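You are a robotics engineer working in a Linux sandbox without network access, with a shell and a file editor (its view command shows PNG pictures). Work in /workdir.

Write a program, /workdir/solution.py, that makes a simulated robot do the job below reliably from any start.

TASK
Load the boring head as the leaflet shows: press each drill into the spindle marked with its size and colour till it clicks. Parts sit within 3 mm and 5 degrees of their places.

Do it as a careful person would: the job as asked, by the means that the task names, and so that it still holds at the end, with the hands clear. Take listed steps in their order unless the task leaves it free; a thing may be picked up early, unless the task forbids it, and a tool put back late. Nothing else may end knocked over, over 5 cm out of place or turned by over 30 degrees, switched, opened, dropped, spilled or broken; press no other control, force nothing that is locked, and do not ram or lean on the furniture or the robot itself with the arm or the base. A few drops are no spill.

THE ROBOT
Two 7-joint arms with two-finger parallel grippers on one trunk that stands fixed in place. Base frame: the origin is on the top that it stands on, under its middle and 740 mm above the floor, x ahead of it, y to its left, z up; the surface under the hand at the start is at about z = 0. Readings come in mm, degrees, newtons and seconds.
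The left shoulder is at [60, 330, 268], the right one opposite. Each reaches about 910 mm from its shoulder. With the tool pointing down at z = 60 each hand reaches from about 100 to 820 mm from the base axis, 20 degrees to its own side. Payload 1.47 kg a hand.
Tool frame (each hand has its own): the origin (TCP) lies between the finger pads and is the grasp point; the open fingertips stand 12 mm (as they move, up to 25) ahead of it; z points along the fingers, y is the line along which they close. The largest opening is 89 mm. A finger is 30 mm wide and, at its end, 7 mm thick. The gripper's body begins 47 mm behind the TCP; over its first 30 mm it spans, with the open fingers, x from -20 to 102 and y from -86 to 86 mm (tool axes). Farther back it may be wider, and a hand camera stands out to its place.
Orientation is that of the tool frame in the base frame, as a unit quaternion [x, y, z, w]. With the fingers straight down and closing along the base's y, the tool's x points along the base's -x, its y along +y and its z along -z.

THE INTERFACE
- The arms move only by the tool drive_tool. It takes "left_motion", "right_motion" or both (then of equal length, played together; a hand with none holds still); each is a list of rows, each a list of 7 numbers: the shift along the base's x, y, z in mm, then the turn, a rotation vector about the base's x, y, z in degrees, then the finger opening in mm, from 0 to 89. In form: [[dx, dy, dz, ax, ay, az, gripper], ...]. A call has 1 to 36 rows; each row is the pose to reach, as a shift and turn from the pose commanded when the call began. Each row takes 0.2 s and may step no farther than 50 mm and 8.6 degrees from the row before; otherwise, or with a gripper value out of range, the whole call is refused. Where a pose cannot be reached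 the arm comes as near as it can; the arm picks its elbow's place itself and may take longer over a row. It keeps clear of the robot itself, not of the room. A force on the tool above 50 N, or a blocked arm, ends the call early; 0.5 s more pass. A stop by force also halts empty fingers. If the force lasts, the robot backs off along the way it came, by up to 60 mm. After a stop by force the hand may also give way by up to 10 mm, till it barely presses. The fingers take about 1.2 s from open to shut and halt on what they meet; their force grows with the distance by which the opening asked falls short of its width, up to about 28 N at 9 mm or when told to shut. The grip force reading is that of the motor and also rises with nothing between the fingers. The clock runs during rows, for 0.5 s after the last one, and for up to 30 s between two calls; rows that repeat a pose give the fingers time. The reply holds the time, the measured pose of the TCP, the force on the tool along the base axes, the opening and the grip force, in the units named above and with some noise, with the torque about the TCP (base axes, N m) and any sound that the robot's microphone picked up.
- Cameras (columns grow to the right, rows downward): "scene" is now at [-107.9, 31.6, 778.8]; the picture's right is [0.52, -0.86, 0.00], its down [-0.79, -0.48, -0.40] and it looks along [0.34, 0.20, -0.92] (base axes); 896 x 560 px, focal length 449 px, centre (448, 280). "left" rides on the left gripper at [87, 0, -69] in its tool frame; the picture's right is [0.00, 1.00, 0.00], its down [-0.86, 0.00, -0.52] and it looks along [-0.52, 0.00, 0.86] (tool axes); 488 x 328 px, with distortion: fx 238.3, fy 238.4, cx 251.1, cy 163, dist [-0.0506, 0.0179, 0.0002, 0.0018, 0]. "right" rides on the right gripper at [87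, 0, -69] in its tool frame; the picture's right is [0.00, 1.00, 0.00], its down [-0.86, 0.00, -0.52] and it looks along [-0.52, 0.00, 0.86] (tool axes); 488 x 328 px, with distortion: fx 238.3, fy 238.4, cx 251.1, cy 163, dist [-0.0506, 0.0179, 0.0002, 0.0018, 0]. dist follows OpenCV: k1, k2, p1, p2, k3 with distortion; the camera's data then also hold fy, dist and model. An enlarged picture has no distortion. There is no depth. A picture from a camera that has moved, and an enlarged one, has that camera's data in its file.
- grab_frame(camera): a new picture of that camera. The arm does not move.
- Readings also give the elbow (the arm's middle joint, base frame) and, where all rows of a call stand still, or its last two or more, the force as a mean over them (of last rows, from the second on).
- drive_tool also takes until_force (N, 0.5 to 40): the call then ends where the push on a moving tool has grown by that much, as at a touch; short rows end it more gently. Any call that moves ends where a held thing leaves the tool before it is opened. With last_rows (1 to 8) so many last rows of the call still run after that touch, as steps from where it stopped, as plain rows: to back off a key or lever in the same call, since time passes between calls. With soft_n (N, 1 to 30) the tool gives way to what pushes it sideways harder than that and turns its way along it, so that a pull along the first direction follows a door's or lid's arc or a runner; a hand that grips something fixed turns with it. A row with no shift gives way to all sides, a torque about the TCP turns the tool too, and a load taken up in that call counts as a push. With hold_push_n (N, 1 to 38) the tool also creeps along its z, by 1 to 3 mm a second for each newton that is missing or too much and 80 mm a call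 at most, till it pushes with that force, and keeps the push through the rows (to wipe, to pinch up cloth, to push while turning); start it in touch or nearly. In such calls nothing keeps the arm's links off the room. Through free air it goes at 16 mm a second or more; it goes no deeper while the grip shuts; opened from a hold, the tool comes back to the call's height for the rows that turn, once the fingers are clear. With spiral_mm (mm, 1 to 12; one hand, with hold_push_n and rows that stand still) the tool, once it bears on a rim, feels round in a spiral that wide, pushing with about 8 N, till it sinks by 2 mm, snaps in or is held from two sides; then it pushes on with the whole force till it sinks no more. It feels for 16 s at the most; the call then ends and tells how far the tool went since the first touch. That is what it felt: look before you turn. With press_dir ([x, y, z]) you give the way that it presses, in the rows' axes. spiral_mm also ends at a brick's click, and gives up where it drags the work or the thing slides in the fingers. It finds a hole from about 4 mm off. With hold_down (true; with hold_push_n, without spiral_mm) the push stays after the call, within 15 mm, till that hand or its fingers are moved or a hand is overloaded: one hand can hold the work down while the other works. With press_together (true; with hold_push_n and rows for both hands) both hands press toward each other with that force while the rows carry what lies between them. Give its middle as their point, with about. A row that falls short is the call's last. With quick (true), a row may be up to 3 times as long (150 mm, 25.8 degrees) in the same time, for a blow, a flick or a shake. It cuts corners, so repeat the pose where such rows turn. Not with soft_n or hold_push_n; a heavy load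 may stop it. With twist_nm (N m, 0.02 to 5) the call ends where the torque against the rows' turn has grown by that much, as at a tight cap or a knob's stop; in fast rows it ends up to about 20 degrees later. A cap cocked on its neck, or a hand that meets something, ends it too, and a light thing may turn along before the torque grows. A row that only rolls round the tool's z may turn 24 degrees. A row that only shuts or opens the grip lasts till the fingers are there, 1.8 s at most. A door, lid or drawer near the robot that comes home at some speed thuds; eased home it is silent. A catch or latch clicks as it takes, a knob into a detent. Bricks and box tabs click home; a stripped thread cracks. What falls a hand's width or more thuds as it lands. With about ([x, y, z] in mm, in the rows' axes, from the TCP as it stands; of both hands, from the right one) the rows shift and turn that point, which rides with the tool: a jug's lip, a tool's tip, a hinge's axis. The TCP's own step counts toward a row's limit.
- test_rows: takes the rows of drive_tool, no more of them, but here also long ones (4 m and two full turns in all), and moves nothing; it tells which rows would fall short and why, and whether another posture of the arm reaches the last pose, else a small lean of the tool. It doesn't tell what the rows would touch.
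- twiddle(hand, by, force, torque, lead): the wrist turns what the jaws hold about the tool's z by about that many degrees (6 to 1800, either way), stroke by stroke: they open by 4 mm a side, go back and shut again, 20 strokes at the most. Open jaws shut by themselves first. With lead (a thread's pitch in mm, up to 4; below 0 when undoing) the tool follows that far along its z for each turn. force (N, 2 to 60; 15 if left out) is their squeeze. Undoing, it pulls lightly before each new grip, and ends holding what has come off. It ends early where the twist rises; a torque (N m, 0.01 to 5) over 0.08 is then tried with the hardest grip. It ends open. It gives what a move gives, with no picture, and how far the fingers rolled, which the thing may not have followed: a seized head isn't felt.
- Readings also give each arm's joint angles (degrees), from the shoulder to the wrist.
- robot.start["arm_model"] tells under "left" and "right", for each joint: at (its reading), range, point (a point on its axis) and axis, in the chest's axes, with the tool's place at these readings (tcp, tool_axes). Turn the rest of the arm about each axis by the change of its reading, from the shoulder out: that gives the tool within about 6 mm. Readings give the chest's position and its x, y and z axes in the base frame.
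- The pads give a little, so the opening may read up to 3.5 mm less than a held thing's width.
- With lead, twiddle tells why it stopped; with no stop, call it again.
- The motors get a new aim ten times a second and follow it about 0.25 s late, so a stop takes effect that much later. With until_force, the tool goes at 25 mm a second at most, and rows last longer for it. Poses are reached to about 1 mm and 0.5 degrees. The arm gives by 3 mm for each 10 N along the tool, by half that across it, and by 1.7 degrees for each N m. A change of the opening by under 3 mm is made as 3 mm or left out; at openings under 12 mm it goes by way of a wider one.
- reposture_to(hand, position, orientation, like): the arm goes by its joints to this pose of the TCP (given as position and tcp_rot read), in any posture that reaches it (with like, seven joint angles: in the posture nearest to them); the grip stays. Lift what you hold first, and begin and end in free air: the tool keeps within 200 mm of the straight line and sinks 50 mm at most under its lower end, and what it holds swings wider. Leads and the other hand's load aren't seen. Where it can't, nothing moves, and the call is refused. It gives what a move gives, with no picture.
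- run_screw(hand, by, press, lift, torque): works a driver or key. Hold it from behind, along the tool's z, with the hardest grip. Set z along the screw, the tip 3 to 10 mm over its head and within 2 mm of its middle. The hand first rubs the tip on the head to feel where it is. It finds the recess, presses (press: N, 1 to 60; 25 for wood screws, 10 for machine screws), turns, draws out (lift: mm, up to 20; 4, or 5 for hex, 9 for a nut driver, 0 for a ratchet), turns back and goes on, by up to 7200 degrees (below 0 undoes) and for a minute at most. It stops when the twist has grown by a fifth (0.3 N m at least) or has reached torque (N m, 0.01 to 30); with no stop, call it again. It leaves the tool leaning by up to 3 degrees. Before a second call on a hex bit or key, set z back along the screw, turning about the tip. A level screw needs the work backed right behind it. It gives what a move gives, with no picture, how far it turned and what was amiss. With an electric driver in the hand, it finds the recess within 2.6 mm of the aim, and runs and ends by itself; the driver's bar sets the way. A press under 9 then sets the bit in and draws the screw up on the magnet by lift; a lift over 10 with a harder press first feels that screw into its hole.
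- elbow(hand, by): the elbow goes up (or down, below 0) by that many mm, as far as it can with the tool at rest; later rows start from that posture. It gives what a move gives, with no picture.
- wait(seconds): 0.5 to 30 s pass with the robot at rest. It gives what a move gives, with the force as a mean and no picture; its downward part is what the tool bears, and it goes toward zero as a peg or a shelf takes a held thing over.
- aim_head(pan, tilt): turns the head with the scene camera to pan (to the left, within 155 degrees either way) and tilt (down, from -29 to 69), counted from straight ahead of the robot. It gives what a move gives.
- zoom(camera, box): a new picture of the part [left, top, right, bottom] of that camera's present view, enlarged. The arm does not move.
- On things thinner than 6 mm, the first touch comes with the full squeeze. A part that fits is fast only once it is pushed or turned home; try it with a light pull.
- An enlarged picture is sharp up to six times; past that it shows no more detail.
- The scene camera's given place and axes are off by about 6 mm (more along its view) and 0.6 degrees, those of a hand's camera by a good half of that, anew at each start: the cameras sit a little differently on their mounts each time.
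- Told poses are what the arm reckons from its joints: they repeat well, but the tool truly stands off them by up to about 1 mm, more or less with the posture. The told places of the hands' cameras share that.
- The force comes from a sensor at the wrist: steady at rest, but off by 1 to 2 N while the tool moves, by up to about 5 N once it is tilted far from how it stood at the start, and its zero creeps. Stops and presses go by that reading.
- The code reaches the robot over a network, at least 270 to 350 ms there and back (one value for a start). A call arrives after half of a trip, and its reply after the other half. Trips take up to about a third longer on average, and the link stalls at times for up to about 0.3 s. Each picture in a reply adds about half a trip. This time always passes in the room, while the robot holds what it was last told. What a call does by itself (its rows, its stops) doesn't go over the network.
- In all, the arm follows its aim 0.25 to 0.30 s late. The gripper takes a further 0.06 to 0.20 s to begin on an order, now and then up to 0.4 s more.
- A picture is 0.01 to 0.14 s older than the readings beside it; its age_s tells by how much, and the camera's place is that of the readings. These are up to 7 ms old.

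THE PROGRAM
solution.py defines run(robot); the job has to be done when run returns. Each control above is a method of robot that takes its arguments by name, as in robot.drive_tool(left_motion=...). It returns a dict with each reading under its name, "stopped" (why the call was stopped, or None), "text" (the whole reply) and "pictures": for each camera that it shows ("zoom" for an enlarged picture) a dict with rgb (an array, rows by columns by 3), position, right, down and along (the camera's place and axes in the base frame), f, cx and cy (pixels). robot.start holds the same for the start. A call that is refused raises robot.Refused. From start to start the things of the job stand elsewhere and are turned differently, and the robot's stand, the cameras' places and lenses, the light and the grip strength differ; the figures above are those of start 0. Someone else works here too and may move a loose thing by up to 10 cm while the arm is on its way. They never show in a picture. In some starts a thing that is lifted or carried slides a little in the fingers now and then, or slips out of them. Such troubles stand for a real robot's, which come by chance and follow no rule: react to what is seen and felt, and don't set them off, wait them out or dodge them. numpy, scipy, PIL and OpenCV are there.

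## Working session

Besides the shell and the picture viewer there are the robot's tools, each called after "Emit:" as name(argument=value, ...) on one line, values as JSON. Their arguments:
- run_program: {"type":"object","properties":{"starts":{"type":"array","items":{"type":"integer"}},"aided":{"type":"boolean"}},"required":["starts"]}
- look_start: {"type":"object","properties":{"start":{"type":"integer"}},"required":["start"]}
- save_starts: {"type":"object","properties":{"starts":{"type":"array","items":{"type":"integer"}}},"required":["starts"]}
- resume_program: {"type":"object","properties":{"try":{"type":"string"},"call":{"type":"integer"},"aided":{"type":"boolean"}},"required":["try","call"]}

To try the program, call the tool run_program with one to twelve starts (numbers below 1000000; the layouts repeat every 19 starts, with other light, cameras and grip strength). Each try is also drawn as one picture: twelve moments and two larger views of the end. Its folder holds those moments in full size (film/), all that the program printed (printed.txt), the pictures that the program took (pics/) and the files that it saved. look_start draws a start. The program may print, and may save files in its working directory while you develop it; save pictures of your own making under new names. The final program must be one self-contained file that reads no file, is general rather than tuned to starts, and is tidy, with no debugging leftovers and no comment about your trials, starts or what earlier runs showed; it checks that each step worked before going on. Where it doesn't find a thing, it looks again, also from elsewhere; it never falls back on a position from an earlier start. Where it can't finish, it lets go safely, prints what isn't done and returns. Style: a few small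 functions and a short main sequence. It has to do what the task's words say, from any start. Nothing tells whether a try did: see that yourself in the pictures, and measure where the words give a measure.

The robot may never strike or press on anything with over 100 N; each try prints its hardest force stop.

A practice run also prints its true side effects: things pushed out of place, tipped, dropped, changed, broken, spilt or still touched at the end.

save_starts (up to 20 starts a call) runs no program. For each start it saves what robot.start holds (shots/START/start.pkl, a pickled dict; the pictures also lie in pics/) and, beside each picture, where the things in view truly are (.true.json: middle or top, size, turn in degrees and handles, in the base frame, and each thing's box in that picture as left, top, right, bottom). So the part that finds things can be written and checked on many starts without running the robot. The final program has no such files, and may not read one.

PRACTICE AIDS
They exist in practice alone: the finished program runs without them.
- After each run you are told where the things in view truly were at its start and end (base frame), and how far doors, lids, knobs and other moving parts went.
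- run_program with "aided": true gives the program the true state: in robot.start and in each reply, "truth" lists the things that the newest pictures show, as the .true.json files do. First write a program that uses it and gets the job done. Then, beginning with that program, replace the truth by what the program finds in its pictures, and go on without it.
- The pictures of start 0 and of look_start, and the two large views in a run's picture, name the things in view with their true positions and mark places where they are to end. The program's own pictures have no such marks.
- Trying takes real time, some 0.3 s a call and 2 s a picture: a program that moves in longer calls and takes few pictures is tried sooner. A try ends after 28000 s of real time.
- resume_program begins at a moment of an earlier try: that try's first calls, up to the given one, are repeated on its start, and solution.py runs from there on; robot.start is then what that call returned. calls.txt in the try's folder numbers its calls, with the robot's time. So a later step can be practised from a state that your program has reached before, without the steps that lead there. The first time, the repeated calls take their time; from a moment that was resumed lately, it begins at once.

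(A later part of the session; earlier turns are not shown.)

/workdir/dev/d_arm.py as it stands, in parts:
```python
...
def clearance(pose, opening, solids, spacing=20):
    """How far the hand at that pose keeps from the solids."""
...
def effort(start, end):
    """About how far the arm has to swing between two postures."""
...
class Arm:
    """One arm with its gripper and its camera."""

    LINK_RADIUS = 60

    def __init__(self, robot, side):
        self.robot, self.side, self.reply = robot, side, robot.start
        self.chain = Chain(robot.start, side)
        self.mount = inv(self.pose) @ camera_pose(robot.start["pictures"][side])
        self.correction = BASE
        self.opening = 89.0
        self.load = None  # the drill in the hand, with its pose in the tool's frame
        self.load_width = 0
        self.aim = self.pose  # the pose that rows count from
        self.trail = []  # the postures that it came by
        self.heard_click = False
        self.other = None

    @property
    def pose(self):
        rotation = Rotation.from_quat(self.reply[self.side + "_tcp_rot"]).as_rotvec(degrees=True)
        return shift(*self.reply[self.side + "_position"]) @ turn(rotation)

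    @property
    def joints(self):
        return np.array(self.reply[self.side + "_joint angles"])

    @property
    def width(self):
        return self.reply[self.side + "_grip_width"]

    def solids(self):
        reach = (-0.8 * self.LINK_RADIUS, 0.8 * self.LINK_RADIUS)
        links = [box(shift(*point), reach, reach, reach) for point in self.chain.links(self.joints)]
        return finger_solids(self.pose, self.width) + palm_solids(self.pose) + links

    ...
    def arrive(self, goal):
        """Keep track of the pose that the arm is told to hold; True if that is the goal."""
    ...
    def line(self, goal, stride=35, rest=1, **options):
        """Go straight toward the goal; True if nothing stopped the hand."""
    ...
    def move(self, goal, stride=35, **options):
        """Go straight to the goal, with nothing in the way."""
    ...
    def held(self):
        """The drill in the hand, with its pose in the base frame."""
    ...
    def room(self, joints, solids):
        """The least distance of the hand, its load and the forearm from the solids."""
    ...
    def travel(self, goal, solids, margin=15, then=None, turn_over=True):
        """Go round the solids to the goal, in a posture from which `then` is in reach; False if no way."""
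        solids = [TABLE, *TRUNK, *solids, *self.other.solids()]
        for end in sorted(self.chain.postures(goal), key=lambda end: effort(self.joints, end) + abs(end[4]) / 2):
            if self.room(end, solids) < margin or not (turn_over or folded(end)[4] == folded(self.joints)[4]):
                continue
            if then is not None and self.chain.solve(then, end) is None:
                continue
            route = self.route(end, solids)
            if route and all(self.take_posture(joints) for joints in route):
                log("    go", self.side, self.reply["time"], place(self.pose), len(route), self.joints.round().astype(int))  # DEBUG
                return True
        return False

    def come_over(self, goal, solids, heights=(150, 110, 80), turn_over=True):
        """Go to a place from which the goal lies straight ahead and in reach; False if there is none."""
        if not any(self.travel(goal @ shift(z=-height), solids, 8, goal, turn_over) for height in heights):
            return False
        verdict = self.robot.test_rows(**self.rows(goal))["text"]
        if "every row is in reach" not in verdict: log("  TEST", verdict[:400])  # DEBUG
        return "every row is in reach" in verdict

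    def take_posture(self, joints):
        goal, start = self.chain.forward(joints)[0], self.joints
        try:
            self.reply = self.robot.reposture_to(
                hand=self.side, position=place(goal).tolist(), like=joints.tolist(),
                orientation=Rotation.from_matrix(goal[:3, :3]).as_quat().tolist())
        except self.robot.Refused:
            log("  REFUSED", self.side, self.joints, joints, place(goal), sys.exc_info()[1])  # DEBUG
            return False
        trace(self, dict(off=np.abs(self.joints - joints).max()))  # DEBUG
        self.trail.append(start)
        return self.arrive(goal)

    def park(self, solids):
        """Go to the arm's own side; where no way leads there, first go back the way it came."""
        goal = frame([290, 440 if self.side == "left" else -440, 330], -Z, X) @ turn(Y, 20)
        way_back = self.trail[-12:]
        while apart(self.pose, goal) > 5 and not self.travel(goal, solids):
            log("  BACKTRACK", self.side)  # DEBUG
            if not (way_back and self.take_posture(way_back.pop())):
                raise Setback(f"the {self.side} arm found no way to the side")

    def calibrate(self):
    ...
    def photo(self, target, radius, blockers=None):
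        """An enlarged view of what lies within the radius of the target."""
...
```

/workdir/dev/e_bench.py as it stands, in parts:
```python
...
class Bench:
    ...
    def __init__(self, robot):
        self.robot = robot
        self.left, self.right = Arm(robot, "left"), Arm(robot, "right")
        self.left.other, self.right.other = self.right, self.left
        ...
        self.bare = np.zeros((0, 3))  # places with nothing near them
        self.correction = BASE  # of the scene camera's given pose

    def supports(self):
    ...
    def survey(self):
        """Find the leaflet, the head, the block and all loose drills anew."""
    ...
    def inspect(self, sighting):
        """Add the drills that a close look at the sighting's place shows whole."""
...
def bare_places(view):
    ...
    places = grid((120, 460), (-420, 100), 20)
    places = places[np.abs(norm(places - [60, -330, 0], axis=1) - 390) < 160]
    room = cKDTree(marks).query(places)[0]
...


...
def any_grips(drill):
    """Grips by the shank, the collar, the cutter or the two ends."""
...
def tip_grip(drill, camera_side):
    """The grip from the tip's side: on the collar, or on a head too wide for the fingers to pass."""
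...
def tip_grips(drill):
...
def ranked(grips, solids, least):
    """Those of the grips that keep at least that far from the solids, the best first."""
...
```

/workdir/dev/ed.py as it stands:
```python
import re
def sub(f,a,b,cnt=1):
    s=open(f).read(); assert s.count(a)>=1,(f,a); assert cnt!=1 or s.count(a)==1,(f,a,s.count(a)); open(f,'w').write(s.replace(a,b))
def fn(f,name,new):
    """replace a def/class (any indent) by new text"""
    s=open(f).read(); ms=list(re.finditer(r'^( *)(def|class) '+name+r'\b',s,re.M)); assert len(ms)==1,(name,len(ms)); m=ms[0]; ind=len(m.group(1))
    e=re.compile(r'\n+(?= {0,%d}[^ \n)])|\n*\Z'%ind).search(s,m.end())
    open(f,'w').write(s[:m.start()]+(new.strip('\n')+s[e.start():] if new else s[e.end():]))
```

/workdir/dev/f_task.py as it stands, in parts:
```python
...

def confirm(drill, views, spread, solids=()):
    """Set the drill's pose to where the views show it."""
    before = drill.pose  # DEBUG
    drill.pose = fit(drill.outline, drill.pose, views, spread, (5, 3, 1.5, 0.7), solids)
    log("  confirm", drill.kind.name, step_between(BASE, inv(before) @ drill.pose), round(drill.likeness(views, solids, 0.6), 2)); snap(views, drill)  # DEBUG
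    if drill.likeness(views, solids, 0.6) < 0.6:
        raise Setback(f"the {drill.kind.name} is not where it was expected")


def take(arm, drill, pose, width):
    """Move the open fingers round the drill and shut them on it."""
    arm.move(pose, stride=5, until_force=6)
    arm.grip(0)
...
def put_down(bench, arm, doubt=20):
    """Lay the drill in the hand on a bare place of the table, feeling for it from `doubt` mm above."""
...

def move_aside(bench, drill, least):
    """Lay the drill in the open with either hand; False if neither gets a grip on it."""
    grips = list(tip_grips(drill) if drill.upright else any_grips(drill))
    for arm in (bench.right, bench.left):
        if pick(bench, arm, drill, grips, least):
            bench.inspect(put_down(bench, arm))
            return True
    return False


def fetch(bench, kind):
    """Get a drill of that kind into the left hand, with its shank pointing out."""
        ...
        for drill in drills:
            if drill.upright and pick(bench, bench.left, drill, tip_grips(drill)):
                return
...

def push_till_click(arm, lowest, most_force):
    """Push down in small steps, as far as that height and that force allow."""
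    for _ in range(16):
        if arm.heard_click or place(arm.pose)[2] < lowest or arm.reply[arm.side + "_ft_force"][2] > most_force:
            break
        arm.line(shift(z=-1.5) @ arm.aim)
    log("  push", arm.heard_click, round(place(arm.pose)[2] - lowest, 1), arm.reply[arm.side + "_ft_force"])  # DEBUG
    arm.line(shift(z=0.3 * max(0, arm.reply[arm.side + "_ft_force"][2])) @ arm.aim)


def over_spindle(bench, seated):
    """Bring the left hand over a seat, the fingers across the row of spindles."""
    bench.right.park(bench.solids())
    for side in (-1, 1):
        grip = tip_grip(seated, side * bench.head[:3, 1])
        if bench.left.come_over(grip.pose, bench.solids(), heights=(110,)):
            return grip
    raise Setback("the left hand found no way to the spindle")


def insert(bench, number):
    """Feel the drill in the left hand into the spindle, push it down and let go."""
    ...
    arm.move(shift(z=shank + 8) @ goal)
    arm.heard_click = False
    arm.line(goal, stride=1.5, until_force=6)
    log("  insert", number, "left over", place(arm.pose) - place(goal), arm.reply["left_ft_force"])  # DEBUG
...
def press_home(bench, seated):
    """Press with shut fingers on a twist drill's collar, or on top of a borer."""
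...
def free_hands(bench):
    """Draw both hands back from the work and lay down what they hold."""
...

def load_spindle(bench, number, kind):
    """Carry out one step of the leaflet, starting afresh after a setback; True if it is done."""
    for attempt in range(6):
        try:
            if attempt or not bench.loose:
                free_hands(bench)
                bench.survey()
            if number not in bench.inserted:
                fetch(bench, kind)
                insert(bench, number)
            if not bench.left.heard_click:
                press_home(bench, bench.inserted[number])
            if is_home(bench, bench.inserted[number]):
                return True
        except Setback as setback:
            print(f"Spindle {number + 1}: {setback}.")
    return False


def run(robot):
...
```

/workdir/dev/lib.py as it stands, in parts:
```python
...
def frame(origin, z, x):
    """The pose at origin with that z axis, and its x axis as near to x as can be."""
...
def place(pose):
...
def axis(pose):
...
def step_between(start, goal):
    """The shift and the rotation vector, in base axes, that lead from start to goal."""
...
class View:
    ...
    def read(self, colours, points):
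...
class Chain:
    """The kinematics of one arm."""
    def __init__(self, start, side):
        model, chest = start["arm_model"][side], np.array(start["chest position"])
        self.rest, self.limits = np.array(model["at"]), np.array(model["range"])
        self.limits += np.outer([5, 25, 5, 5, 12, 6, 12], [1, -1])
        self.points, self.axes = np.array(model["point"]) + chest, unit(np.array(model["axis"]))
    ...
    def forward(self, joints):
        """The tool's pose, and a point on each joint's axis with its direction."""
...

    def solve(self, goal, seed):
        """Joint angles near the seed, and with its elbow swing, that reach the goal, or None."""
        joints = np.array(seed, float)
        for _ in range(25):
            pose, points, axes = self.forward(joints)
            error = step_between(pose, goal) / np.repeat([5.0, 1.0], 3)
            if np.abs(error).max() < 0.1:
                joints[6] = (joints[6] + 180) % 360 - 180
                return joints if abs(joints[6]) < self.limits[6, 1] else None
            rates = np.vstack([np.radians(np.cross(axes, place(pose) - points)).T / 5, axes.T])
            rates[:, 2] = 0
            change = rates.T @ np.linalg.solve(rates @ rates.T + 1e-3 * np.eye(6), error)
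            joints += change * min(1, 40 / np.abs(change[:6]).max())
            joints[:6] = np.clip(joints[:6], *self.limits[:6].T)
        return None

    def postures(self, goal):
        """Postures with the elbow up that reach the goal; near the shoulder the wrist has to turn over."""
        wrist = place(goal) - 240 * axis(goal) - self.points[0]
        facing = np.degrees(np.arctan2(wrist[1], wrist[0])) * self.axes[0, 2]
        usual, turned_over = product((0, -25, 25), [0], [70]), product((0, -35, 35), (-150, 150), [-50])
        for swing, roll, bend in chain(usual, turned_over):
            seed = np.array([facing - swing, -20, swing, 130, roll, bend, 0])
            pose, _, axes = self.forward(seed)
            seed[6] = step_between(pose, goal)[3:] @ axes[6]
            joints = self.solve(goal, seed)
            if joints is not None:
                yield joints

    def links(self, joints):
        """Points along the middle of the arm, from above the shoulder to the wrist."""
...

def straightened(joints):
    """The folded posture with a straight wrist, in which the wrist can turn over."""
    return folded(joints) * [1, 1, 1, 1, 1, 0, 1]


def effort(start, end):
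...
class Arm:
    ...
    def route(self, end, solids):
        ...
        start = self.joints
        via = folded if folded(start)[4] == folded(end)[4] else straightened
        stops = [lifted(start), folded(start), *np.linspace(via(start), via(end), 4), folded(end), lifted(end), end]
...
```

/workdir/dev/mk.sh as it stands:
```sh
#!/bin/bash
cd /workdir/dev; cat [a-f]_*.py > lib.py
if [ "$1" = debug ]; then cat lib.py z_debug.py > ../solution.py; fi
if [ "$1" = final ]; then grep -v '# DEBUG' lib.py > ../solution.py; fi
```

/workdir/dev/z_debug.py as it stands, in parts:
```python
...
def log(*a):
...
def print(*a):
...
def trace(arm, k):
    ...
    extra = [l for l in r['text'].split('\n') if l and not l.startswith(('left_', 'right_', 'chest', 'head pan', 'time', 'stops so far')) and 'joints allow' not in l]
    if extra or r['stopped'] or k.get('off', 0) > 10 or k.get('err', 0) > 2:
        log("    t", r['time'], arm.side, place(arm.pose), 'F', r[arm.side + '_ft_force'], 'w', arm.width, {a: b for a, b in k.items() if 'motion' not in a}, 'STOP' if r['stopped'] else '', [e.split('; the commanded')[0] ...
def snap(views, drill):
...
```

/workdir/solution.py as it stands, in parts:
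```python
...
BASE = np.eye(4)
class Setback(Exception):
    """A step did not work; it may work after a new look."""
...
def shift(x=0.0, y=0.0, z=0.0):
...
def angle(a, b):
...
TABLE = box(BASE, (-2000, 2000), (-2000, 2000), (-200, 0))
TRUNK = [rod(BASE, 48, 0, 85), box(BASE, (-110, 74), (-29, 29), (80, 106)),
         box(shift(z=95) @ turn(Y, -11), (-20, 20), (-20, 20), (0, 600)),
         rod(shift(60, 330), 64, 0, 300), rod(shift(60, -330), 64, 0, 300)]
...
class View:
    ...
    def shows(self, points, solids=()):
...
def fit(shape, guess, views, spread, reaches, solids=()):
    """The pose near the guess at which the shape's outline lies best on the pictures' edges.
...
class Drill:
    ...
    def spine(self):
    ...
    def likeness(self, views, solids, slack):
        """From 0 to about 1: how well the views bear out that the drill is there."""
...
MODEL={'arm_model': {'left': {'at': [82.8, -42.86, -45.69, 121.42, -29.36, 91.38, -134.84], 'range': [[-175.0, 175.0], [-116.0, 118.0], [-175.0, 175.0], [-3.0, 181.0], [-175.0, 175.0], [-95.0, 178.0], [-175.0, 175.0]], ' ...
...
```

View /tmp/s.png

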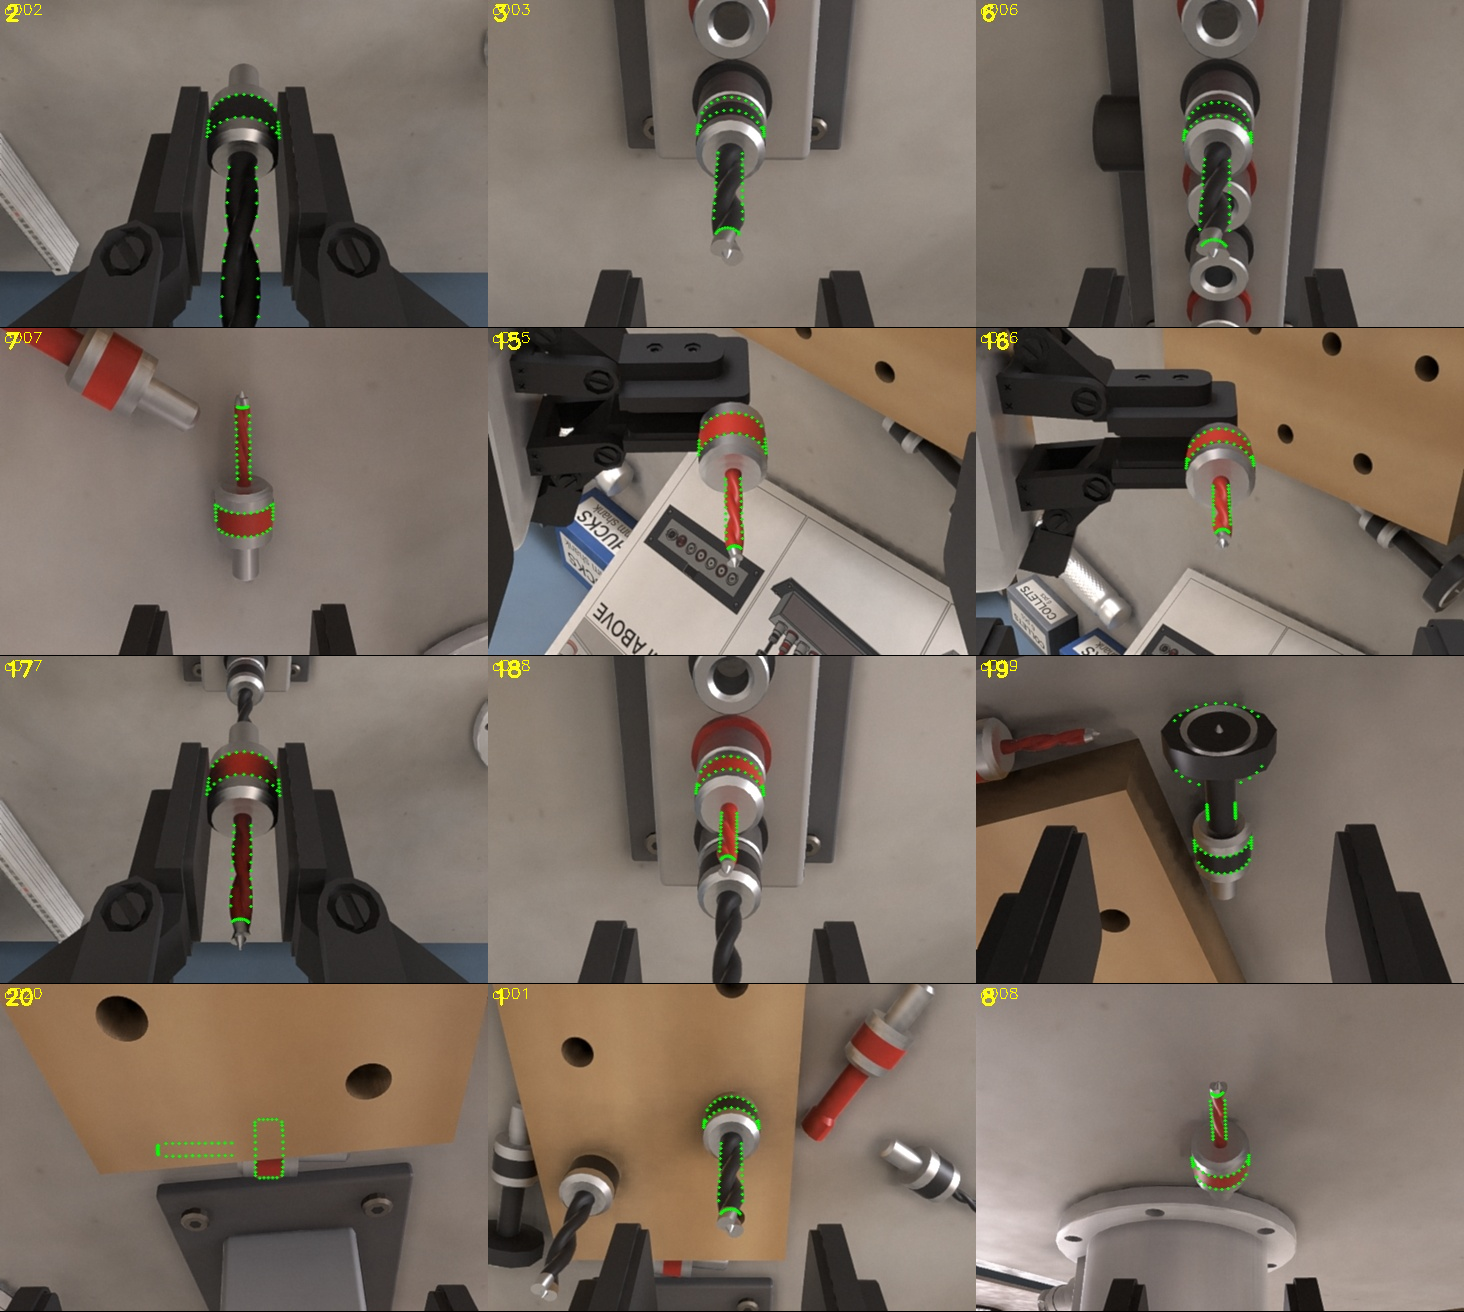

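```bash
cd /workdir/dev; python3 - <<'E'
from ed import *
fn('d_arm.py','solve','''
    def solve(self, goal, seed):
        """Joint angles near the seed that reach the goal, or None.

        The elbow keeps its swing, unless the wrist is turned over: then the forearm keeps its roll.
        """
        joints = np.array(seed, float)
        for _ in range(25):
            pose, points, axes = self.forward(joints)
            error = step_between(pose, goal) / np.repeat([5.0, 1.0], 3)
            if np.abs(error).max() < 0.1:
                joints[6] = (joints[6] + 180) % 360 - 180
                return joints if abs(joints[6]) < self.limits[6, 1] else None
            rates = np.vstack([np.radians(np.cross(axes, place(pose) - points)).T / 5, axes.T])
            rates[:, 4 if turned_over(seed) else 2] = 0
            change = rates.T @ np.linalg.solve(rates @ rates.T + 1e-3 * np.eye(6), error)
            joints += change * min(1, 40 / np.abs(change[:6]).max())
            joints[:6] = np.clip(joints[:6], *self.limits[:6].T)
        return None
''')
fn('d_arm.py','postures','''
    def postures(self, goal):
        """Postures with the elbow up that reach the goal; near the shoulder the wrist has to turn over."""
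        wrist, way = place(goal) - 240 * axis(goal) - self.points[0], self.axes[0, 2]
        facing = np.degrees(np.arctan2(wrist[1], wrist[0])) * way
        for swing, roll, bend in ((0, 0, 70), (-25, 0, 70), (25, 0, 70),
                                  (25 * way, -163 * way, -60), (40 * way, -152 * way, -60)):
            seed = np.array([facing - swing, -30, swing, 135, roll, bend, 0])
            pose, _, axes = self.forward(seed)
            seed[6] = step_between(pose, goal)[3:] @ axes[6]
            joints = self.solve(goal, seed)
            if joints is not None and turned_over(joints) == turned_over(seed):
                yield joints
''')
sub('d_arm.py','[5, 25, 5, 5, 12, 6, 12]','[5, 25, 5, 5, 8, 6, 12]')
fn('d_arm.py','folded','''
def turned_over(joints):
    return abs(joints[4]) > 130


def folded(joints):
    """The posture, facing the same way, with the hand drawn in high above the table."""
    wrist = [160 * np.sign(joints[4]), -85] if turned_over(joints) else [0, 97]
    return np.array([joints[0] + 0.7 * joints[2], -48, 0, 131, *wrist, joints[6]])
''')
fn('d_arm.py','straightened','''
def straightened(joints):
    """The folded posture with a straight wrist, in which the wrist can turn over."""
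    return folded(joints) * [1, 1, 1, 1.25, 1, 0, 1]
''')
sub('d_arm.py','via = folded if folded(start)[4] == folded(end)[4] else straightened','via = folded if turned_over(start) == turned_over(end) else straightened')
E
./mk.sh; cat > t8.py <<'E'
from lib import *
exec(open('model.txt').read())
np.set_printoptions(precision=0,suppress=True,linewidth=200)
print(np.array(MODEL['arm_model']['right']['axis']).round(2).tolist(), MODEL['arm_model']['right']['at'])
ch=Chain(MODEL,'left')
for r in (0,50,100,160): print(r,place(ch.forward(np.array([0,-48,0,164,r,0,0.]))[0]))
for side,y0 in (('left',330),('right',-330)):
  ch=Chain(MODEL,side)
  for lo,hi in ((115,235),(30,140)):
    for r in (140,160,180,200,220,240,260,300,400):
        g=frame([60+r,y0,hi],-Z,X); l=frame([60+r,y0,lo],-Z,X)
        print(side,lo,r,' | '.join(str(j[:6])+('' if ch.solve(l,j) is None else ' OK'+str(ch.solve(l,j)[:3])) for j in ch.postures(g) if j[2]==0 or turned_over(j)).replace('.','').replace('  ',' '))
E
python3 t8.py
```

```text
[[0.0, 0.0, 1.0], [-0.74, 0.68, 0.0], [-0.17, -0.19, 0.97], [-0.62, 0.78, 0.04], [0.78, 0.62, -0.03], [-0.63, 0.78, -0.0], [0.0, -0.0, -1.0]] [47.41, -14.67, -9.07, 106.44, -2.3, 88.06, -141.28]
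0 [474. 330. 383.]
50 [463. 388. 359.]
100 [435. 405. 303.]
160 [410. 356. 250.]
left 115 140 [ -0 -77  0 164 -0 93] | [ 47 -43 -24 149 163 -73] OK[ 37 -29 -25] | [ 77 -57 -34 152 152 -82] OK[ 57 -37 -37]
left 115 160 [ -0 -71  0 163 -0 89] | [ 47 -39 -26 146 163 -70] OK[ 40 -25 -29] | [ 73 -51 -36 148 152 -78] OK[ 59 -32 -41]
left 115 180 [ -0 -65  0 161 -0 84] | [ 47 -34 -29 143 163 -69] OK[ 44 -21 -34] | [ 71 -46 -39 145 152 -75] OK[ 63 -28 -47]
left 115 200 [ -0 -60  0 159 -0 81] | [ 49 -30 -33 139 163 -68] OK[ 51 -18 -42] | [ 72 -41 -43 141 152 -73] OK[ 68 -25 -53]
left 115 220 [ -0 -54  0 157 -0 77] OK[ -0 -46  0] | [ 52 -27 -37 136 163 -67] OK[ 60 -15 -51] | [ 73 -37 -47 138 152 -72] OK[ 75 -23 -61]
left 115 240 [ -0 -49  0 155 -0 74] OK[ -0 -39  0] | [ 57 -23 -43 132 163 -66] OK[ 72 -13 -64] | [ 77 -34 -52 134 152 -71] OK[ 83 -21 -70]
left 115 260 [ -0 -44  0 152 -0 72] OK[ -0 -33  0] | [ 64 -20 -50 129 163 -66] OK[ 88 -12 -80] | [ 81 -31 -58 130 152 -70] OK[ 92 -20 -80]
left 115 300 [ -0 -34  0 147 -0 68] OK[ -0 -23  0] | [ 83 -16 -71 121 163 -66] OK[ 120 -13 -112] | [ 93 -28 -72 122 152 -70] OK[111 -21 -99]
left 115 400 [ -0 -14  0 130  0 63] OK[-0 -3 0] | [ 131 -29 -111  98 152 -73] OK[ 143 -30 -130]
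left 30 140 [ 38 -34 -25 160 163 -52] OK[ 48 -10 -39] | [ 59 -42 -36 162 152 -57] OK[ 64 -15 -51]
left 30 160 [ 40 -29 -28 157 163 -51] OK[ 64 -8 -56] | [ 60 -37 -40 158 152 -55] OK[ 76 -13 -64]
left 30 180 [ 43 -25 -32 153 163 -49] OK[ 87 -7 -80] | [ 63 -33 -44 155 152 -54] OK[ 90 -12 -79]
left 30 200 [ -0 -57  0 174 -0 63] | [ 48 -21 -38 149 163 -49] OK[ 112  -7 -106] | [ 67 -29 -50 151 152 -53] OK[105 -12 -95]
left 30 220 [ -0 -50  0 171 -0 59] | [ 55 -18 -45 146 163 -48] OK[ 131  -9 -125] | [ 72 -26 -56 147 152 -52] OK[ 118 -13 -108]
left 30 240 [ -0 -43  0 168 -0 55] OK[ -0 -18  0] | [ 65 -15 -56 142 163 -48] OK[ 142 -11 -136] | [ 79 -24 -64 143 152 -52] OK[ 127 -15 -118]
left 30 260 [ -0 -37  0 165 -0 53] OK[ -0 -13  0] | [ 77 -14 -69 138 163 -49] OK[ 149 -13 -143] | [ 87 -23 -72 139 152 -52] OK[ 135 -17 -126]
left 30 300 [ -0 -27  0 158 -0 49] OK[-0 -6 0] | [ 108 -13 -100 129 163 -50] OK[ 157 -19 -152] | [104 -22 -91 131 152 -53] OK[ 144 -21 -136]
left 30 400 [ -0 -6  0 139  0 47] OK[-0 10 0] | [ 140 -29 -126 107 152 -58] OK[ 156 -35 -147]
right 115 140 [ 0 -77  0 164 -0 93] | [ -47 -43  24 149 -163 -73] OK[-37 -29 25] | [ -77 -57  34 152 -152 -82] OK[-57 -37 37]
right 115 160 [ 0 -71  0 163 -0 89] | [ -46 -39  26 146 -163 -70] OK[-40 -25 29] | [ -73 -51  36 148 -152 -78] OK[-59 -32 41]
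right 115 180 [ 0 -65  0 161 -0 84] | [ -47 -34  29 143 -163 -69] OK[-44 -21 34] | [ -71 -46  39 145 -152 -75] OK[-63 -28 47]
right 115 200 [ 0 -60  0 159 -0 81] | [ -49 -30  32 139 -163 -68] OK[-50 -18 42] | [ -72 -41  43 141 -152 -73] OK[-68 -25 53]
right 115 220 [ 0 -54  0 157 -0 77] OK[ 0 -46  0] | [ -52 -27  37 136 -163 -67] OK[-60 -15 51] | [ -73 -37  47 138 -152 -72] OK[-75 -23 61]
right 115 240 [ 0 -49  0 155 -0 74] OK[ 0 -39  0] | [ -57 -23  43 132 -163 -66] OK[-72 -13 64] | [ -77 -34  52 134 -152 -71] OK[-83 -21 70]
right 115 260 [ 0 -44  0 152 -0 72] OK[ 0 -33  0] | [ -63 -20  50 129 -163 -66] OK[-88 -12 80] | [ -81 -31  58 130 -152 -70] OK[-92 -20 80]
right 115 300 [ 0 -34  0 147 -0 68] OK[ 0 -23  0] | [ -83 -16  71 121 -163 -66] OK[-119 -13 112] | [ -93 -28  72 122 -152 -70] OK[-111 -21  99]
right 115 400 [ 0 -14  0 130 -0 63] OK[ 0 -3 0] | [-131 -29 111  98 -152 -73] OK[-143 -30 130]
right 30 140 [ -38 -34  25 160 -163 -52] OK[-48 -10 39] | [ -59 -42  36 162 -152 -57] OK[-64 -15 50]
right 30 160 [ -40 -29  28 157 -163 -51] OK[-64 -8 56] | [ -60 -37  40 158 -152 -55] OK[-76 -13 64]
right 30 180 [ -43 -25  32 153 -163 -49] OK[-87 -7 80] | [ -63 -33  44 155 -152 -54] OK[-90 -12 79]
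right 30 200 [ 0 -57  0 174 -0 63] | [ -48 -21  38 149 -163 -49] OK[-112  -7 106] | [ -67 -29  50 151 -152 -53] OK[-105 -12  95]
right 30 220 [ 0 -50  0 171 -0 59] | [ -55 -18  45 146 -163 -48] OK[-131  -9 125] | [ -72 -26  56 147 -152 -52] OK[-117 -13 108]
right 30 240 [ 0 -43  0 168 -0 55] OK[ 0 -18  0] | [ -65 -15  56 142 -163 -48] OK[-142 -11 136] | [ -79 -24  64 143 -152 -52] OK[-127 -15 118]
right 30 260 [ 0 -37  0 165 -0 53] OK[ 0 -13  0] | [ -77 -14  69 138 -163 -49] OK[-149 -13 143] | [ -87 -23  72 139 -152 -52] OK[-135 -17 126]
right 30 300 [ 0 -27  0 158 -0 49] OK[ 0 -6 0] | [-108 -13  99 129 -163 -50] OK[-157 -19 152] | [-104 -22  90 131 -152 -53] OK[-144 -21 136]
right 30 400 [ 0 -6  0 139 -0 47] OK[ 0 10 0] | [-140 -29 126 107 -152 -58] OK[-156 -35 147]
```

```bash
cd /workdir/dev; python3 - <<'E'
from ed import *
sub('d_arm.py','if joints is not None and turned_over(joints) == turned_over(seed):','if joints is not None and turned_over(joints) == turned_over(seed) and abs(joints[2]) < 60:')
fn('d_arm.py','take_posture','''
    def take_posture(self, joints):
        """Swing to the posture, in shorter swings if a long one is refused; True once it is there."""
        goal, start = self.chain.forward(joints)[0], self.joints
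        try:
            self.reply = self.robot.reposture_to(
                hand=self.side, position=place(goal).tolist(), like=joints.tolist(),
                orientation=Rotation.from_matrix(goal[:3, :3]).as_quat().tolist())
        except self.robot.Refused:
            log("  REFUSED", self.side, self.joints.round(), joints.round(), place(goal).round())  # DEBUG
            return (effort(start, joints) > 70 and self.take_posture((start + joints) / 2)
                    and effort(self.joints, joints) < 0.8 * effort(start, joints) and self.take_posture(joints))
        trace(self, dict(off=np.abs(self.joints - joints).max().round()))  # DEBUG
        self.trail.append(start)
        return self.arrive(goal)
''')
fn('d_arm.py','travel','''
    def swing_to(self, end, solids):
        """Go round the solids and the robot to the posture; False if there is no way."""
        route = self.route(end, [TABLE, *TRUNK, *solids, *self.other.solids()])
        there = bool(route) and all(map(self.take_posture, route))
        if there: log("    go", self.side, self.reply["time"], place(self.pose), len(route), self.joints.round().astype(int))  # DEBUG
        return there

    def travel(self, goal, solids, margin=15, then=None, turn_over=False):
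        """Go to the goal, in a posture from which `then` is in reach; False if there is no way."""
        ends = [end for end in self.chain.postures(goal) if turned_over(end) == turn_over]
        return any(self.room(end, [TABLE, *TRUNK, *solids, *self.other.solids()]) > margin
                   and (then is None or self.chain.solve(then, end) is not None) and self.swing_to(end, solids)
                   for end in sorted(ends, key=lambda end: effort(self.joints, end) + abs(end[4]) / 2))
''')
# postures by class only
fn('d_arm.py','postures','''
    def postures(self, goal, turn_over):
        """Postures with the elbow up that reach the goal; near the shoulder the wrist has to turn over."""
        wrist, way = place(goal) - 240 * axis(goal) - self.points[0], self.axes[0, 2]
        facing = np.degrees(np.arctan2(wrist[1], wrist[0])) * way
        usual = [(swing, 0, 70) for swing in (0, -25, 25)]
        turned = [(30 * way, -roll * way, -60) for roll in (160, 152)]
        for swing, roll, bend in turned if turn_over else usual:
            seed = np.array([facing - swing, -30, swing, 135, roll, bend, 0])
            pose, _, axes = self.forward(seed)
            seed[6] = step_between(pose, goal)[3:] @ axes[6]
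            joints = self.solve(goal, seed)
            if joints is not None and turned_over(joints) == turn_over and abs(joints[2]) < 60:
                yield joints
''')
sub('d_arm.py','''        ends = [end for end in self.chain.postures(goal) if turned_over(end) == turn_over]
''','''        ends = self.chain.postures(goal, turn_over)
''')
sub('d_arm.py','def come_over(self, goal, solids, heights=(150, 110, 80), turn_over=True):','def come_over(self, goal, solids, turn_over, heights=(150, 110, 80)):')
fn('d_arm.py','park','''
    def park(self, solids):
        """Go to the arm's own side; where no way leads there, first go back the way it came."""
        way_back = self.trail[-12:]
        while effort(self.joints, self.PARKED) > 25 and not self.swing_to(self.PARKED, solids):
            log("  BACKTRACK", self.side)  # DEBUG
            if not (way_back and self.take_posture(way_back.pop())):
                raise Setback(f"the {self.side} arm found no way to the side")
''')
sub('d_arm.py','''    LINK_RADIUS = 60
''','''    LINK_RADIUS = 60
    PARKED = np.array([12.0, -71, -24, 149, -23, 80, 0])
''')
sub('e_bench.py','''np.abs(norm(places - [60, -330, 0], axis=1) - 390) < 160''','''np.abs(norm(places - [60, -330, 0], axis=1) - 420) < 130''')
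sub('e_bench.py','''        self.correction = BASE  # of the scene''','''        self.tried = []  # the poses of earlier grips
        self.correction = BASE  # of the scene''')
fn('f_task.py','confirm','''
def confirm(drill, views, spread, solids=()):
    """Set the drill's pose to where the views show it, unless the solids hide most of it."""
    if not any(view.shows(drill.spine()[3:], solids).mean() > 0.5 for view in views):
        log("  hidden"); snap(views, drill)  # DEBUG
        return
    before = drill.pose  # DEBUG
    drill.pose = fit(drill.outline, drill.pose, views, spread, (5, 3, 1.5, 0.7), solids)
    log("  confirm", drill.kind.name, step_between(BASE, inv(before) @ drill.pose), round(drill.likeness(views, solids, 0.6), 2)); snap(views, drill)  # DEBUG
    if drill.likeness(views, solids, 0.6) < 0.55:
        raise Setback(f"the {drill.kind.name} is not where it was expected")
''')
fn('f_task.py','pick','''
def pick(bench, arm, drill, grips, least, turn_over=False):
    """Lift the drill with the best of the grips that the arm can reach; False if it reaches none."""
    grips = sorted(ranked(grips, bench.solids(without=drill), least)[:60],
                   key=lambda grip: sum(norm(step_between(grip.pose, pose)) < 6 for pose in bench.tried))
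    if grips:
        arm.other.park(bench.solids())
        arm.grip(36)
    grip = next((grip for grip in grips if arm.come_over(grip.pose, bench.solids(), turn_over)), None)
    if grip is None:
        return False
    log("pick", arm.side, drill.kind.name, place(drill.pose), grip.width, grip.opening, "tilt", round(angle(axis(grip.pose), -Z)), "room", round(clearance(grip.pose, grip.opening, TRUNK + bench.solids(drill), 4), 1))  # DEBUG
    bench.tried.append(grip.pose)
    bench.loose.remove(drill)
    hold, above = inv(drill.pose) @ grip.pose, grip.pose @ shift(z=-75)
    arm.grip(grip.opening)
    arm.move(above)
    spread = [2, 2, 0, 0, 0, 0] if drill.upright else [0, 2, 2, 4, 0, 0]
    confirm(drill, [arm.photo(drill.spine().mean(0), 55)], spread, bench.supports())
    take(arm, drill, drill.pose @ hold, grip.width)
    for pose, stride in ((shift(z=25) @ arm.aim, 6), (above, 15)):
        arm.line(pose, stride)
        arm.held()
    return True
''')
fn('f_task.py','move_aside','''
def move_aside(bench, drill, least):
    """Lay the drill in the open with either hand; False if neither gets a grip on it."""
    grips = list(tip_grips(drill) if drill.upright else any_grips(drill))
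    for turn_over, arm in product((False, True), (bench.right, bench.left)):
        if pick(bench, arm, drill, grips, least, turn_over):
            bench.inspect(put_down(bench, arm))
            return True
    return False
''')
sub('f_task.py','pick(bench, bench.left, drill, tip_grips(drill)):','pick(bench, bench.left, drill, tip_grips(drill), 1):')
fn('f_task.py','push_till_click','''
def push_till_click(arm, lowest, most_force):
    """Push down in small steps, yielding sideways, till the drill has clicked and bears on its seat."""
    for _ in range(24):
        if place(arm.pose)[2] < lowest or arm.force[2] > (18 if arm.heard_click else most_force):
            break
        arm.line(shift(*(0.06 * arm.force[:2]), -1.5) @ arm.aim)
        log("     push", round(place(arm.pose)[2] - lowest, 1), arm.force, arm.heard_click)  # DEBUG
    log("  pushed", arm.heard_click, round(place(arm.pose)[2] - lowest, 1), arm.force)  # DEBUG
    arm.line(shift(z=0.3 * max(0, arm.force[2])) @ arm.aim)
''')
sub('d_arm.py','''    def solids(self):
        reach''','''    @property
    def force(self):
        return np.array(self.reply[self.side + "_ft_force"])

    def solids(self):
        reach''')
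fn('f_task.py','over_spindle','''
def over_spindle(bench, seated):
    """Bring the left hand over a seat, the fingers across the row of spindles."""
    bench.right.park(bench.solids())
    for turn_over, side in product((False, True), (-1, 1)):
        grip = tip_grip(seated, side * bench.head[:3, 1])
        if bench.left.come_over(grip.pose, bench.solids(), turn_over, heights=(110,)):
            return grip
    raise Setback("the left hand found no way to the spindle")
''')
sub('f_task.py','''    arm.heard_click = False
    arm.line(goal, stride=1.5, until_force=6)''','''    arm.heard_click = False
    arm.line(goal, stride=1.5, until_force=6)''')
fn('f_task.py','is_home','')
fn('f_task.py','load_spindle','''
def load_spindle(bench, number, kind):
    """Carry out one step of the leaflet, starting afresh after a setback; True once it has clicked."""
    for attempt in range(10):
        try:
            if attempt or not bench.loose:
                free_hands(bench)
                bench.survey()
            if number not in bench.inserted:
                fetch(bench, kind)
                insert(bench, number)
            if not bench.left.heard_click:
                press_home(bench, bench.inserted[number])
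            if bench.left.heard_click:
                return True
        except Setback as setback:
            print(f"Spindle {number + 1}: {setback}.")
    return False
''')
sub('z_debug.py',"k.get('err', 0) > 2:","k.get('err', 0) > 12:")
E
./mk.sh debug; python3 chk.py ../solution.py | grep -v 'unused local'
```

```text
unused globals {'run', 'sys'}
lines 1285 longest 243
```

Emit:
run_program(starts=[57,58,59,60,65,70])

```text
start 57: the program ran to its end; ended at 1106 s after 501 calls; force stops 0; side effects: none; picture: runs/018_start57/film.png
truly, at the start (base frame, mm): thick drill middle [198.0, 16.0, 55.0], turned -89.0 degrees; thin drill middle [346.0, 58.0, 10.0], turned -125.0 degrees; thin drill middle [171.0, -115.0, 10.0], turned -79.0 degrees; thin drill middle [331.0, -63.0, 10.0], turned 4.0 degrees; thick drill middle [253.0, 42.0, 55.0], turned -89.0 degrees; cam borer middle [305.0, 119.0, 10.0], turned 76.0 degrees; hinge borer middle [107.0, -73.0, 13.0], turned 14.0 degrees; boring head leaflet middle [513.0, 134.0, 133.0], turned -93.0 degrees; torch middle [490.0, -280.0, 22.0], turned -110.0 degrees; drill block middle [226.0, -9.0, 15.0], turned -89.0 degrees; chuck box middle [610.0, -210.0, 25.0], turned -86.0 degrees; stop pin box middle [610.0, 530.0, 23.0], turned -95.0 degrees
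truly, at the end (base frame, mm): thick drill middle [220.0, 258.0, 114.0], turned -85.0 degrees; thin drill middle [369.0, -150.0, 10.0], turned 117.0 degrees; thin drill middle [171.0, -115.0, 10.0], turned -79.0 degrees; thin drill middle [357.0, -229.0, 10.0], turned 179.0 degrees; thick drill middle [220.0, 386.0, 114.0], turned -80.0 degrees; cam borer middle [305.0, 119.0, 10.0], turned 76.0 degrees; hinge borer middle [107.0, -73.0, 13.0], turned 14.0 degrees; torch middle [490.0, -280.0, 22.0], turned -110.0 degrees; folding rule middle [450.0, 670.0, 17.0], turned -78.0 degrees; boring head leaflet middle [513.0, 134.0, 133.0], turned -93.0 degrees
Spindle 2: the left hand found no way to the spindle.
Spindle 2: the red 5 mm drill slipped in the left hand.
Spindle 2: the left hand found no way to the spindle.
Spindle 2: the left hand found no way to the spindle.
Spindle 2: the left hand found no way to the spindle.
Spindle 2: the left hand found no way to the spindle.
Spindle 2: the left hand found no way to the spindle.
Spindle 2: the red 5 mm drill slipped in the left hand.
Spindle 2: the left hand found no way to the spindle.
Spindle 2: the left hand found no way to the spindle.
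Not done: the red 5 mm drill is not home in spindle 2.
Not done: the red 5 mm drill is not home in spindle 4.
Not done: the black 5 mm drill is not home in spindle 3.
Not done: the red 15 mm borer is not home in spindle 6.
Not done: the black 35 mm borer is not home in spindle 7.

start 58: the program ran to its end; ended at 1630 s after 755 calls; force stops 0; side effects: none; picture: runs/018_start58/film.png
truly, at the start (base frame, mm): thick drill middle [211.0, -96.0, 55.0], turned -76.0 degrees; thin drill middle [340.0, -195.0, 10.0], turned -145.0 degrees; thin drill middle [188.0, 40.0, 18.0], turned 4.0 degrees; thin drill middle [217.0, -250.0, 10.0], turned -9.0 degrees; thick drill middle [258.0, -58.0, 55.0], turned -76.0 degrees; cam borer middle [121.0, 4.0, 10.0], turned 95.0 degrees; hinge borer middle [147.0, -150.0, 13.0], turned 95.0 degrees; boring head leaflet middle [547.0, 121.0, 133.0], turned -88.0 degrees; drill block middle [244.0, -114.0, 15.0], turned -76.0 degrees; torch middle [490.0, -380.0, 22.0], turned -110.0 degrees; chuck box middle [610.0, -310.0, 25.0], turned -86.0 degrees
truly, at the end (base frame, mm): thick drill middle [220.0, 286.0, 114.0], turned -76.0 degrees; thin drill middle [220.0, 254.0, 106.0], turned -169.0 degrees; thin drill middle [220.0, 222.0, 106.0], turned -34.0 degrees; thin drill middle [220.0, 190.0, 106.0], turned 9.0 degrees; thick drill middle [220.0, 158.0, 114.0], turned 36.0 degrees; cam borer middle [220.0, 125.0, 109.0], turned -11.0 degrees; hinge borer middle [220.0, 93.0, 111.0], turned -90.0 degrees; torch middle [490.0, -380.0, 22.0], turned -110.0 degrees; folding rule middle [450.0, 570.0, 17.0], turned -78.0 degrees; stop pin box middle [610.0, 430.0, 23.0], turned -95.0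 degrees; collet box middle [610.0, -460.0, 20.0], turned -97.0 degrees
Spindle 1: the left hand found no way to the spindle.
Spindle 2: the right hand got no proper hold of the red 5 mm drill.
Spindle 2: the left hand found no way to the spindle.
Spindle 2: the left hand found no way to the spindle.
Spindle 2: the left hand found no way to the spindle.
Spindle 2: the left hand found no way to the spindle.
Spindle 2: the left hand found no way to the spindle.
All seven drills are home.

start 59: the program ran to its end; ended at 1272 s after 577 calls; force stops 0; side effects: none; picture: runs/018_start59/film.png
truly, at the start (base frame, mm): thick drill middle [193.0, 25.0, 55.0], turned -90.0 degrees; thin drill middle [286.0, 57.0, 10.0], turned 105.0 degrees; thin drill middle [152.0, 144.0, 10.0], turned -176.0 degrees; thin drill middle [131.0, -18.0, 10.0], turned -175.0 degrees; thick drill middle [248.0, 50.0, 55.0], turned -90.0 degrees; cam borer middle [320.0, -82.0, 10.0], turned -65.0 degrees; hinge borer middle [127.0, 42.0, 13.0], turned -175.0 degrees; stop pin box middle [610.0, 530.0, 23.0], turned -95.0 degrees; folding rule middle [450.0, 670.0, 17.0], turned -78.0 degrees; boring head leaflet middle [448.0, 230.0, 133.0], turned -99.0 degrees; steel parts dish middle [580.0, 710.0, 21.0], turned -90.0 degrees; drill block middle [220.0, 0.0, 15.0], turned -90.0 degrees
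truly, at the end (base frame, mm): thick drill middle [220.0, 258.0, 114.0], turned -90.0 degrees; thin drill middle [220.0, 289.0, 106.0], turned 147.0 degrees; thin drill middle [220.0, 322.0, 106.0], turned -15.0 degrees; thin drill middle [220.0, 354.0, 106.0], turned 146.0 degrees; thick drill middle [220.0, 386.0, 114.0], turned -98.0 degrees; cam borer middle [220.0, 226.0, 109.0], turned -91.0 degrees; hinge borer middle [220.0, 193.0, 111.0], turned -90.0 degrees; boring head leaflet middle [435.0, 255.0, 133.0], turned -101.0 degrees; torch middle [490.0, -280.0, 22.0], turned -110.0 degrees; folding rule middle [450.0, 670.0, 17.0], turned -78.0 degrees
Spindle 2: the red 5 mm drill slipped in the right hand.
Spindle 3: the black 5 mm drill did not go into its spindle.
Spindle 3: the black 5 mm drill slipped in the left hand.
Spindle 7: the black 35 mm borer slipped in the right hand.
All seven drills are home.

start 60: the program ran to its end; ended at 778 s after 372 calls; force stops 0; side effects: none; picture: runs/018_start60/film.png
truly, at the start (base frame, mm): thick drill middle [248.0, 65.0, 55.0], turned -93.0 degrees; thin drill middle [155.0, 31.0, 10.0], turned -19.0 degrees; thin drill middle [324.0, -88.0, 10.0], turned 148.0 degrees; thin drill middle [298.0, 195.0, 18.0], turned -180.0 degrees; thick drill middle [304.0, 88.0, 55.0], turned -93.0 degrees; cam borer middle [396.0, 112.0, 10.0], turned -40.0 degrees; hinge borer middle [196.0, -74.0, 13.0], turned 1.0 degrees; boring head leaflet middle [589.0, 297.0, 133.0], turned -85.0 degrees; drill block middle [274.0, 39.0, 15.0], turned -93.0 degrees; torch middle [540.0, -230.0, 22.0], turned -110.0 degrees; chuck box middle [660.0, -160.0, 25.0], turned -86.0 degrees
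truly, at the end (base frame, mm): thick drill middle [270.0, 308.0, 114.0], turned -93.0 degrees; thin drill middle [270.0, 404.0, 106.0], turned 0.0 degrees; thin drill middle [270.0, 372.0, 106.0], turned -11.0 degrees; thin drill middle [270.0, 340.0, 106.0], turned -80.0 degrees; thick drill middle [270.0, 436.0, 114.0], turned -93.0 degrees; cam borer middle [270.0, 276.0, 109.0], turned 13.0 degrees; hinge borer middle [270.0, 244.0, 111.0], turned -90.0 degrees; boring head leaflet middle [589.0, 297.0, 133.0], turned -85.0 degrees; small roller middle [320.0, -730.0, 24.0], turned -90.0 degrees; torch middle [540.0, -230.0, 22.0], turned -110.0 degrees; paint brush middle [510.0, -650.0, 8.0], turned -98.0 degrees
All seven drills are home.

start 65: the program ran to its end; ended at 927 s after 443 calls; force stops 0; side effects: none; picture: runs/018_start65/film.png
truly, at the start (base frame, mm): thick drill middle [292.0, -125.0, 55.0], turned -90.0 degrees; thin drill middle [195.0, -188.0, 10.0], turned -175.0 degrees; thin drill middle [197.0, -80.0, 10.0], turned -35.0 degrees; thin drill middle [329.0, -35.0, 10.0], turned -97.0 degrees; thick drill middle [347.0, -100.0, 55.0], turned -90.0 degrees; cam borer middle [240.0, -138.0, 10.0], turned 133.0 degrees; hinge borer middle [392.0, -82.0, 13.0], turned 164.0 degrees; boring head leaflet middle [581.0, -42.0, 133.0], turned -83.0 degrees; drill block middle [320.0, -150.0, 15.0], turned -90.0 degrees; torch middle [590.0, -430.0, 22.0], turned -110.0 degrees; chuck box middle [710.0, -360.0, 25.0], turned -86.0 degrees
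truly, at the end (base frame, mm): thick drill middle [320.0, 236.0, 114.0], turned -90.0 degrees; thin drill middle [320.0, 204.0, 106.0], turned 88.0 degrees; thin drill middle [320.0, 171.0, 106.0], turned -4.0 degrees; thin drill middle [320.0, 140.0, 106.0], turned 75.0 degrees; thick drill middle [320.0, 108.0, 114.0], turned -91.0 degrees; cam borer middle [320.0, 75.0, 109.0], turned -24.0 degrees; hinge borer middle [320.0, 44.0, 111.0], turned -90.0 degrees; folding rule middle [550.0, 520.0, 17.0], turned -78.0 degrees; drill block middle [320.0, -151.0, 15.0], turned -90.0 degrees; torch middle [590.0, -430.0, 22.0], turned -110.0 degrees
Spindle 2: the right hand got no proper hold of the red 5 mm drill.
Spindle 4: the right hand was stopped on its way.
All seven drills are home.

start 70: the program ran to its end; ended at 2221 s after 1904 calls; force stops 0; side effects: none; picture: runs/018_start70/film.png
truly, at the start (base frame, mm): thick drill middle [142.0, -125.0, 55.0], turned -90.0 degrees; thin drill middle [142.0, -225.0, 47.0], turned 125.0 degrees; thin drill middle [252.0, -127.0, 10.0], turned 58.0 degrees; thin drill middle [115.0, -31.0, 10.0], turned 167.0 degrees; thick drill middle [197.0, -100.0, 55.0], turned -90.0 degrees; cam borer middle [186.0, -290.0, 10.0], turned -24.0 degrees; hinge borer middle [35.0, -179.0, 13.0], turned 32.0 degrees; boring head leaflet middle [482.0, 26.0, 133.0], turned -87.0 degrees; torch middle [440.0, -430.0, 22.0], turned -110.0 degrees; collet box middle [560.0, -510.0, 20.0], turned -97.0 degrees; chuck box middle [560.0, -360.0, 25.0], turned -86.0 degrees; drill block middle [170.0, -150.0, 15.0], turned -90.0 degrees; duct tape middle [540.0, -770.0, 24.0], turned -90.0 degrees
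truly, at the end (base frame, mm): thick drill middle [170.0, 236.0, 114.0], turned 90.0 degrees; thin drill middle [142.0, -225.0, 47.0], turned 125.0 degrees; thin drill middle [252.0, -127.0, 10.0], turned 58.0 degrees; thin drill middle [170.0, 204.0, 106.0], turned 168.0 degrees; thick drill middle [170.0, 107.0, 114.0], turned -90.0 degrees; cam borer middle [186.0, -290.0, 10.0], turned -24.0 degrees; hinge borer middle [35.0, -179.0, 13.0], turned 32.0 degrees; folding rule middle [400.0, 520.0, 17.0], turned -78.0 degrees; torch middle [440.0, -430.0, 22.0], turned -110.0 degrees; stop pin box middle [560.0, 380.0, 23.0], turned -95.0 degrees; chuck box middle [560.0, -360.0, 25.0], turned -86.0 degrees; steel parts dish middle [530.0, 560.0, 21.0], turned -90.0 degrees; collet box middle [560.0, -510.0, 20.0], turned -97.0 degrees; drill block middle [170.0, -150.0, 15.0], turned -90.0 degrees
Spindle 4: the fingers found no room round the red 5 mm drill.
Spindle 4: the fingers found no room round the red 5 mm drill.
Spindle 4: the fingers found no room round the red 5 mm drill.
Spindle 4: the fingers found no room round the red 5 mm drill.
Spindle 4: the fingers found no room round the red 5 mm drill.
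Spindle 4: the fingers found no room round the red 5 mm drill.
Spindle 4: the fingers found no room round the red 5 mm drill.
Spindle 4: the fingers found no room round the red 5 mm drill.
Spindle 4: the fingers found no room round the red 5 mm drill.
Spindle 4: the fingers found no room round the red 5 mm drill.
Not done: the red 5 mm drill is not home in spindle 4.
Not done: the black 5 mm drill is not home in spindle 3.
Not done: the red 15 mm borer is not home in spindle 6.
Not done: the black 35 mm borer is not home in spindle 7.
```

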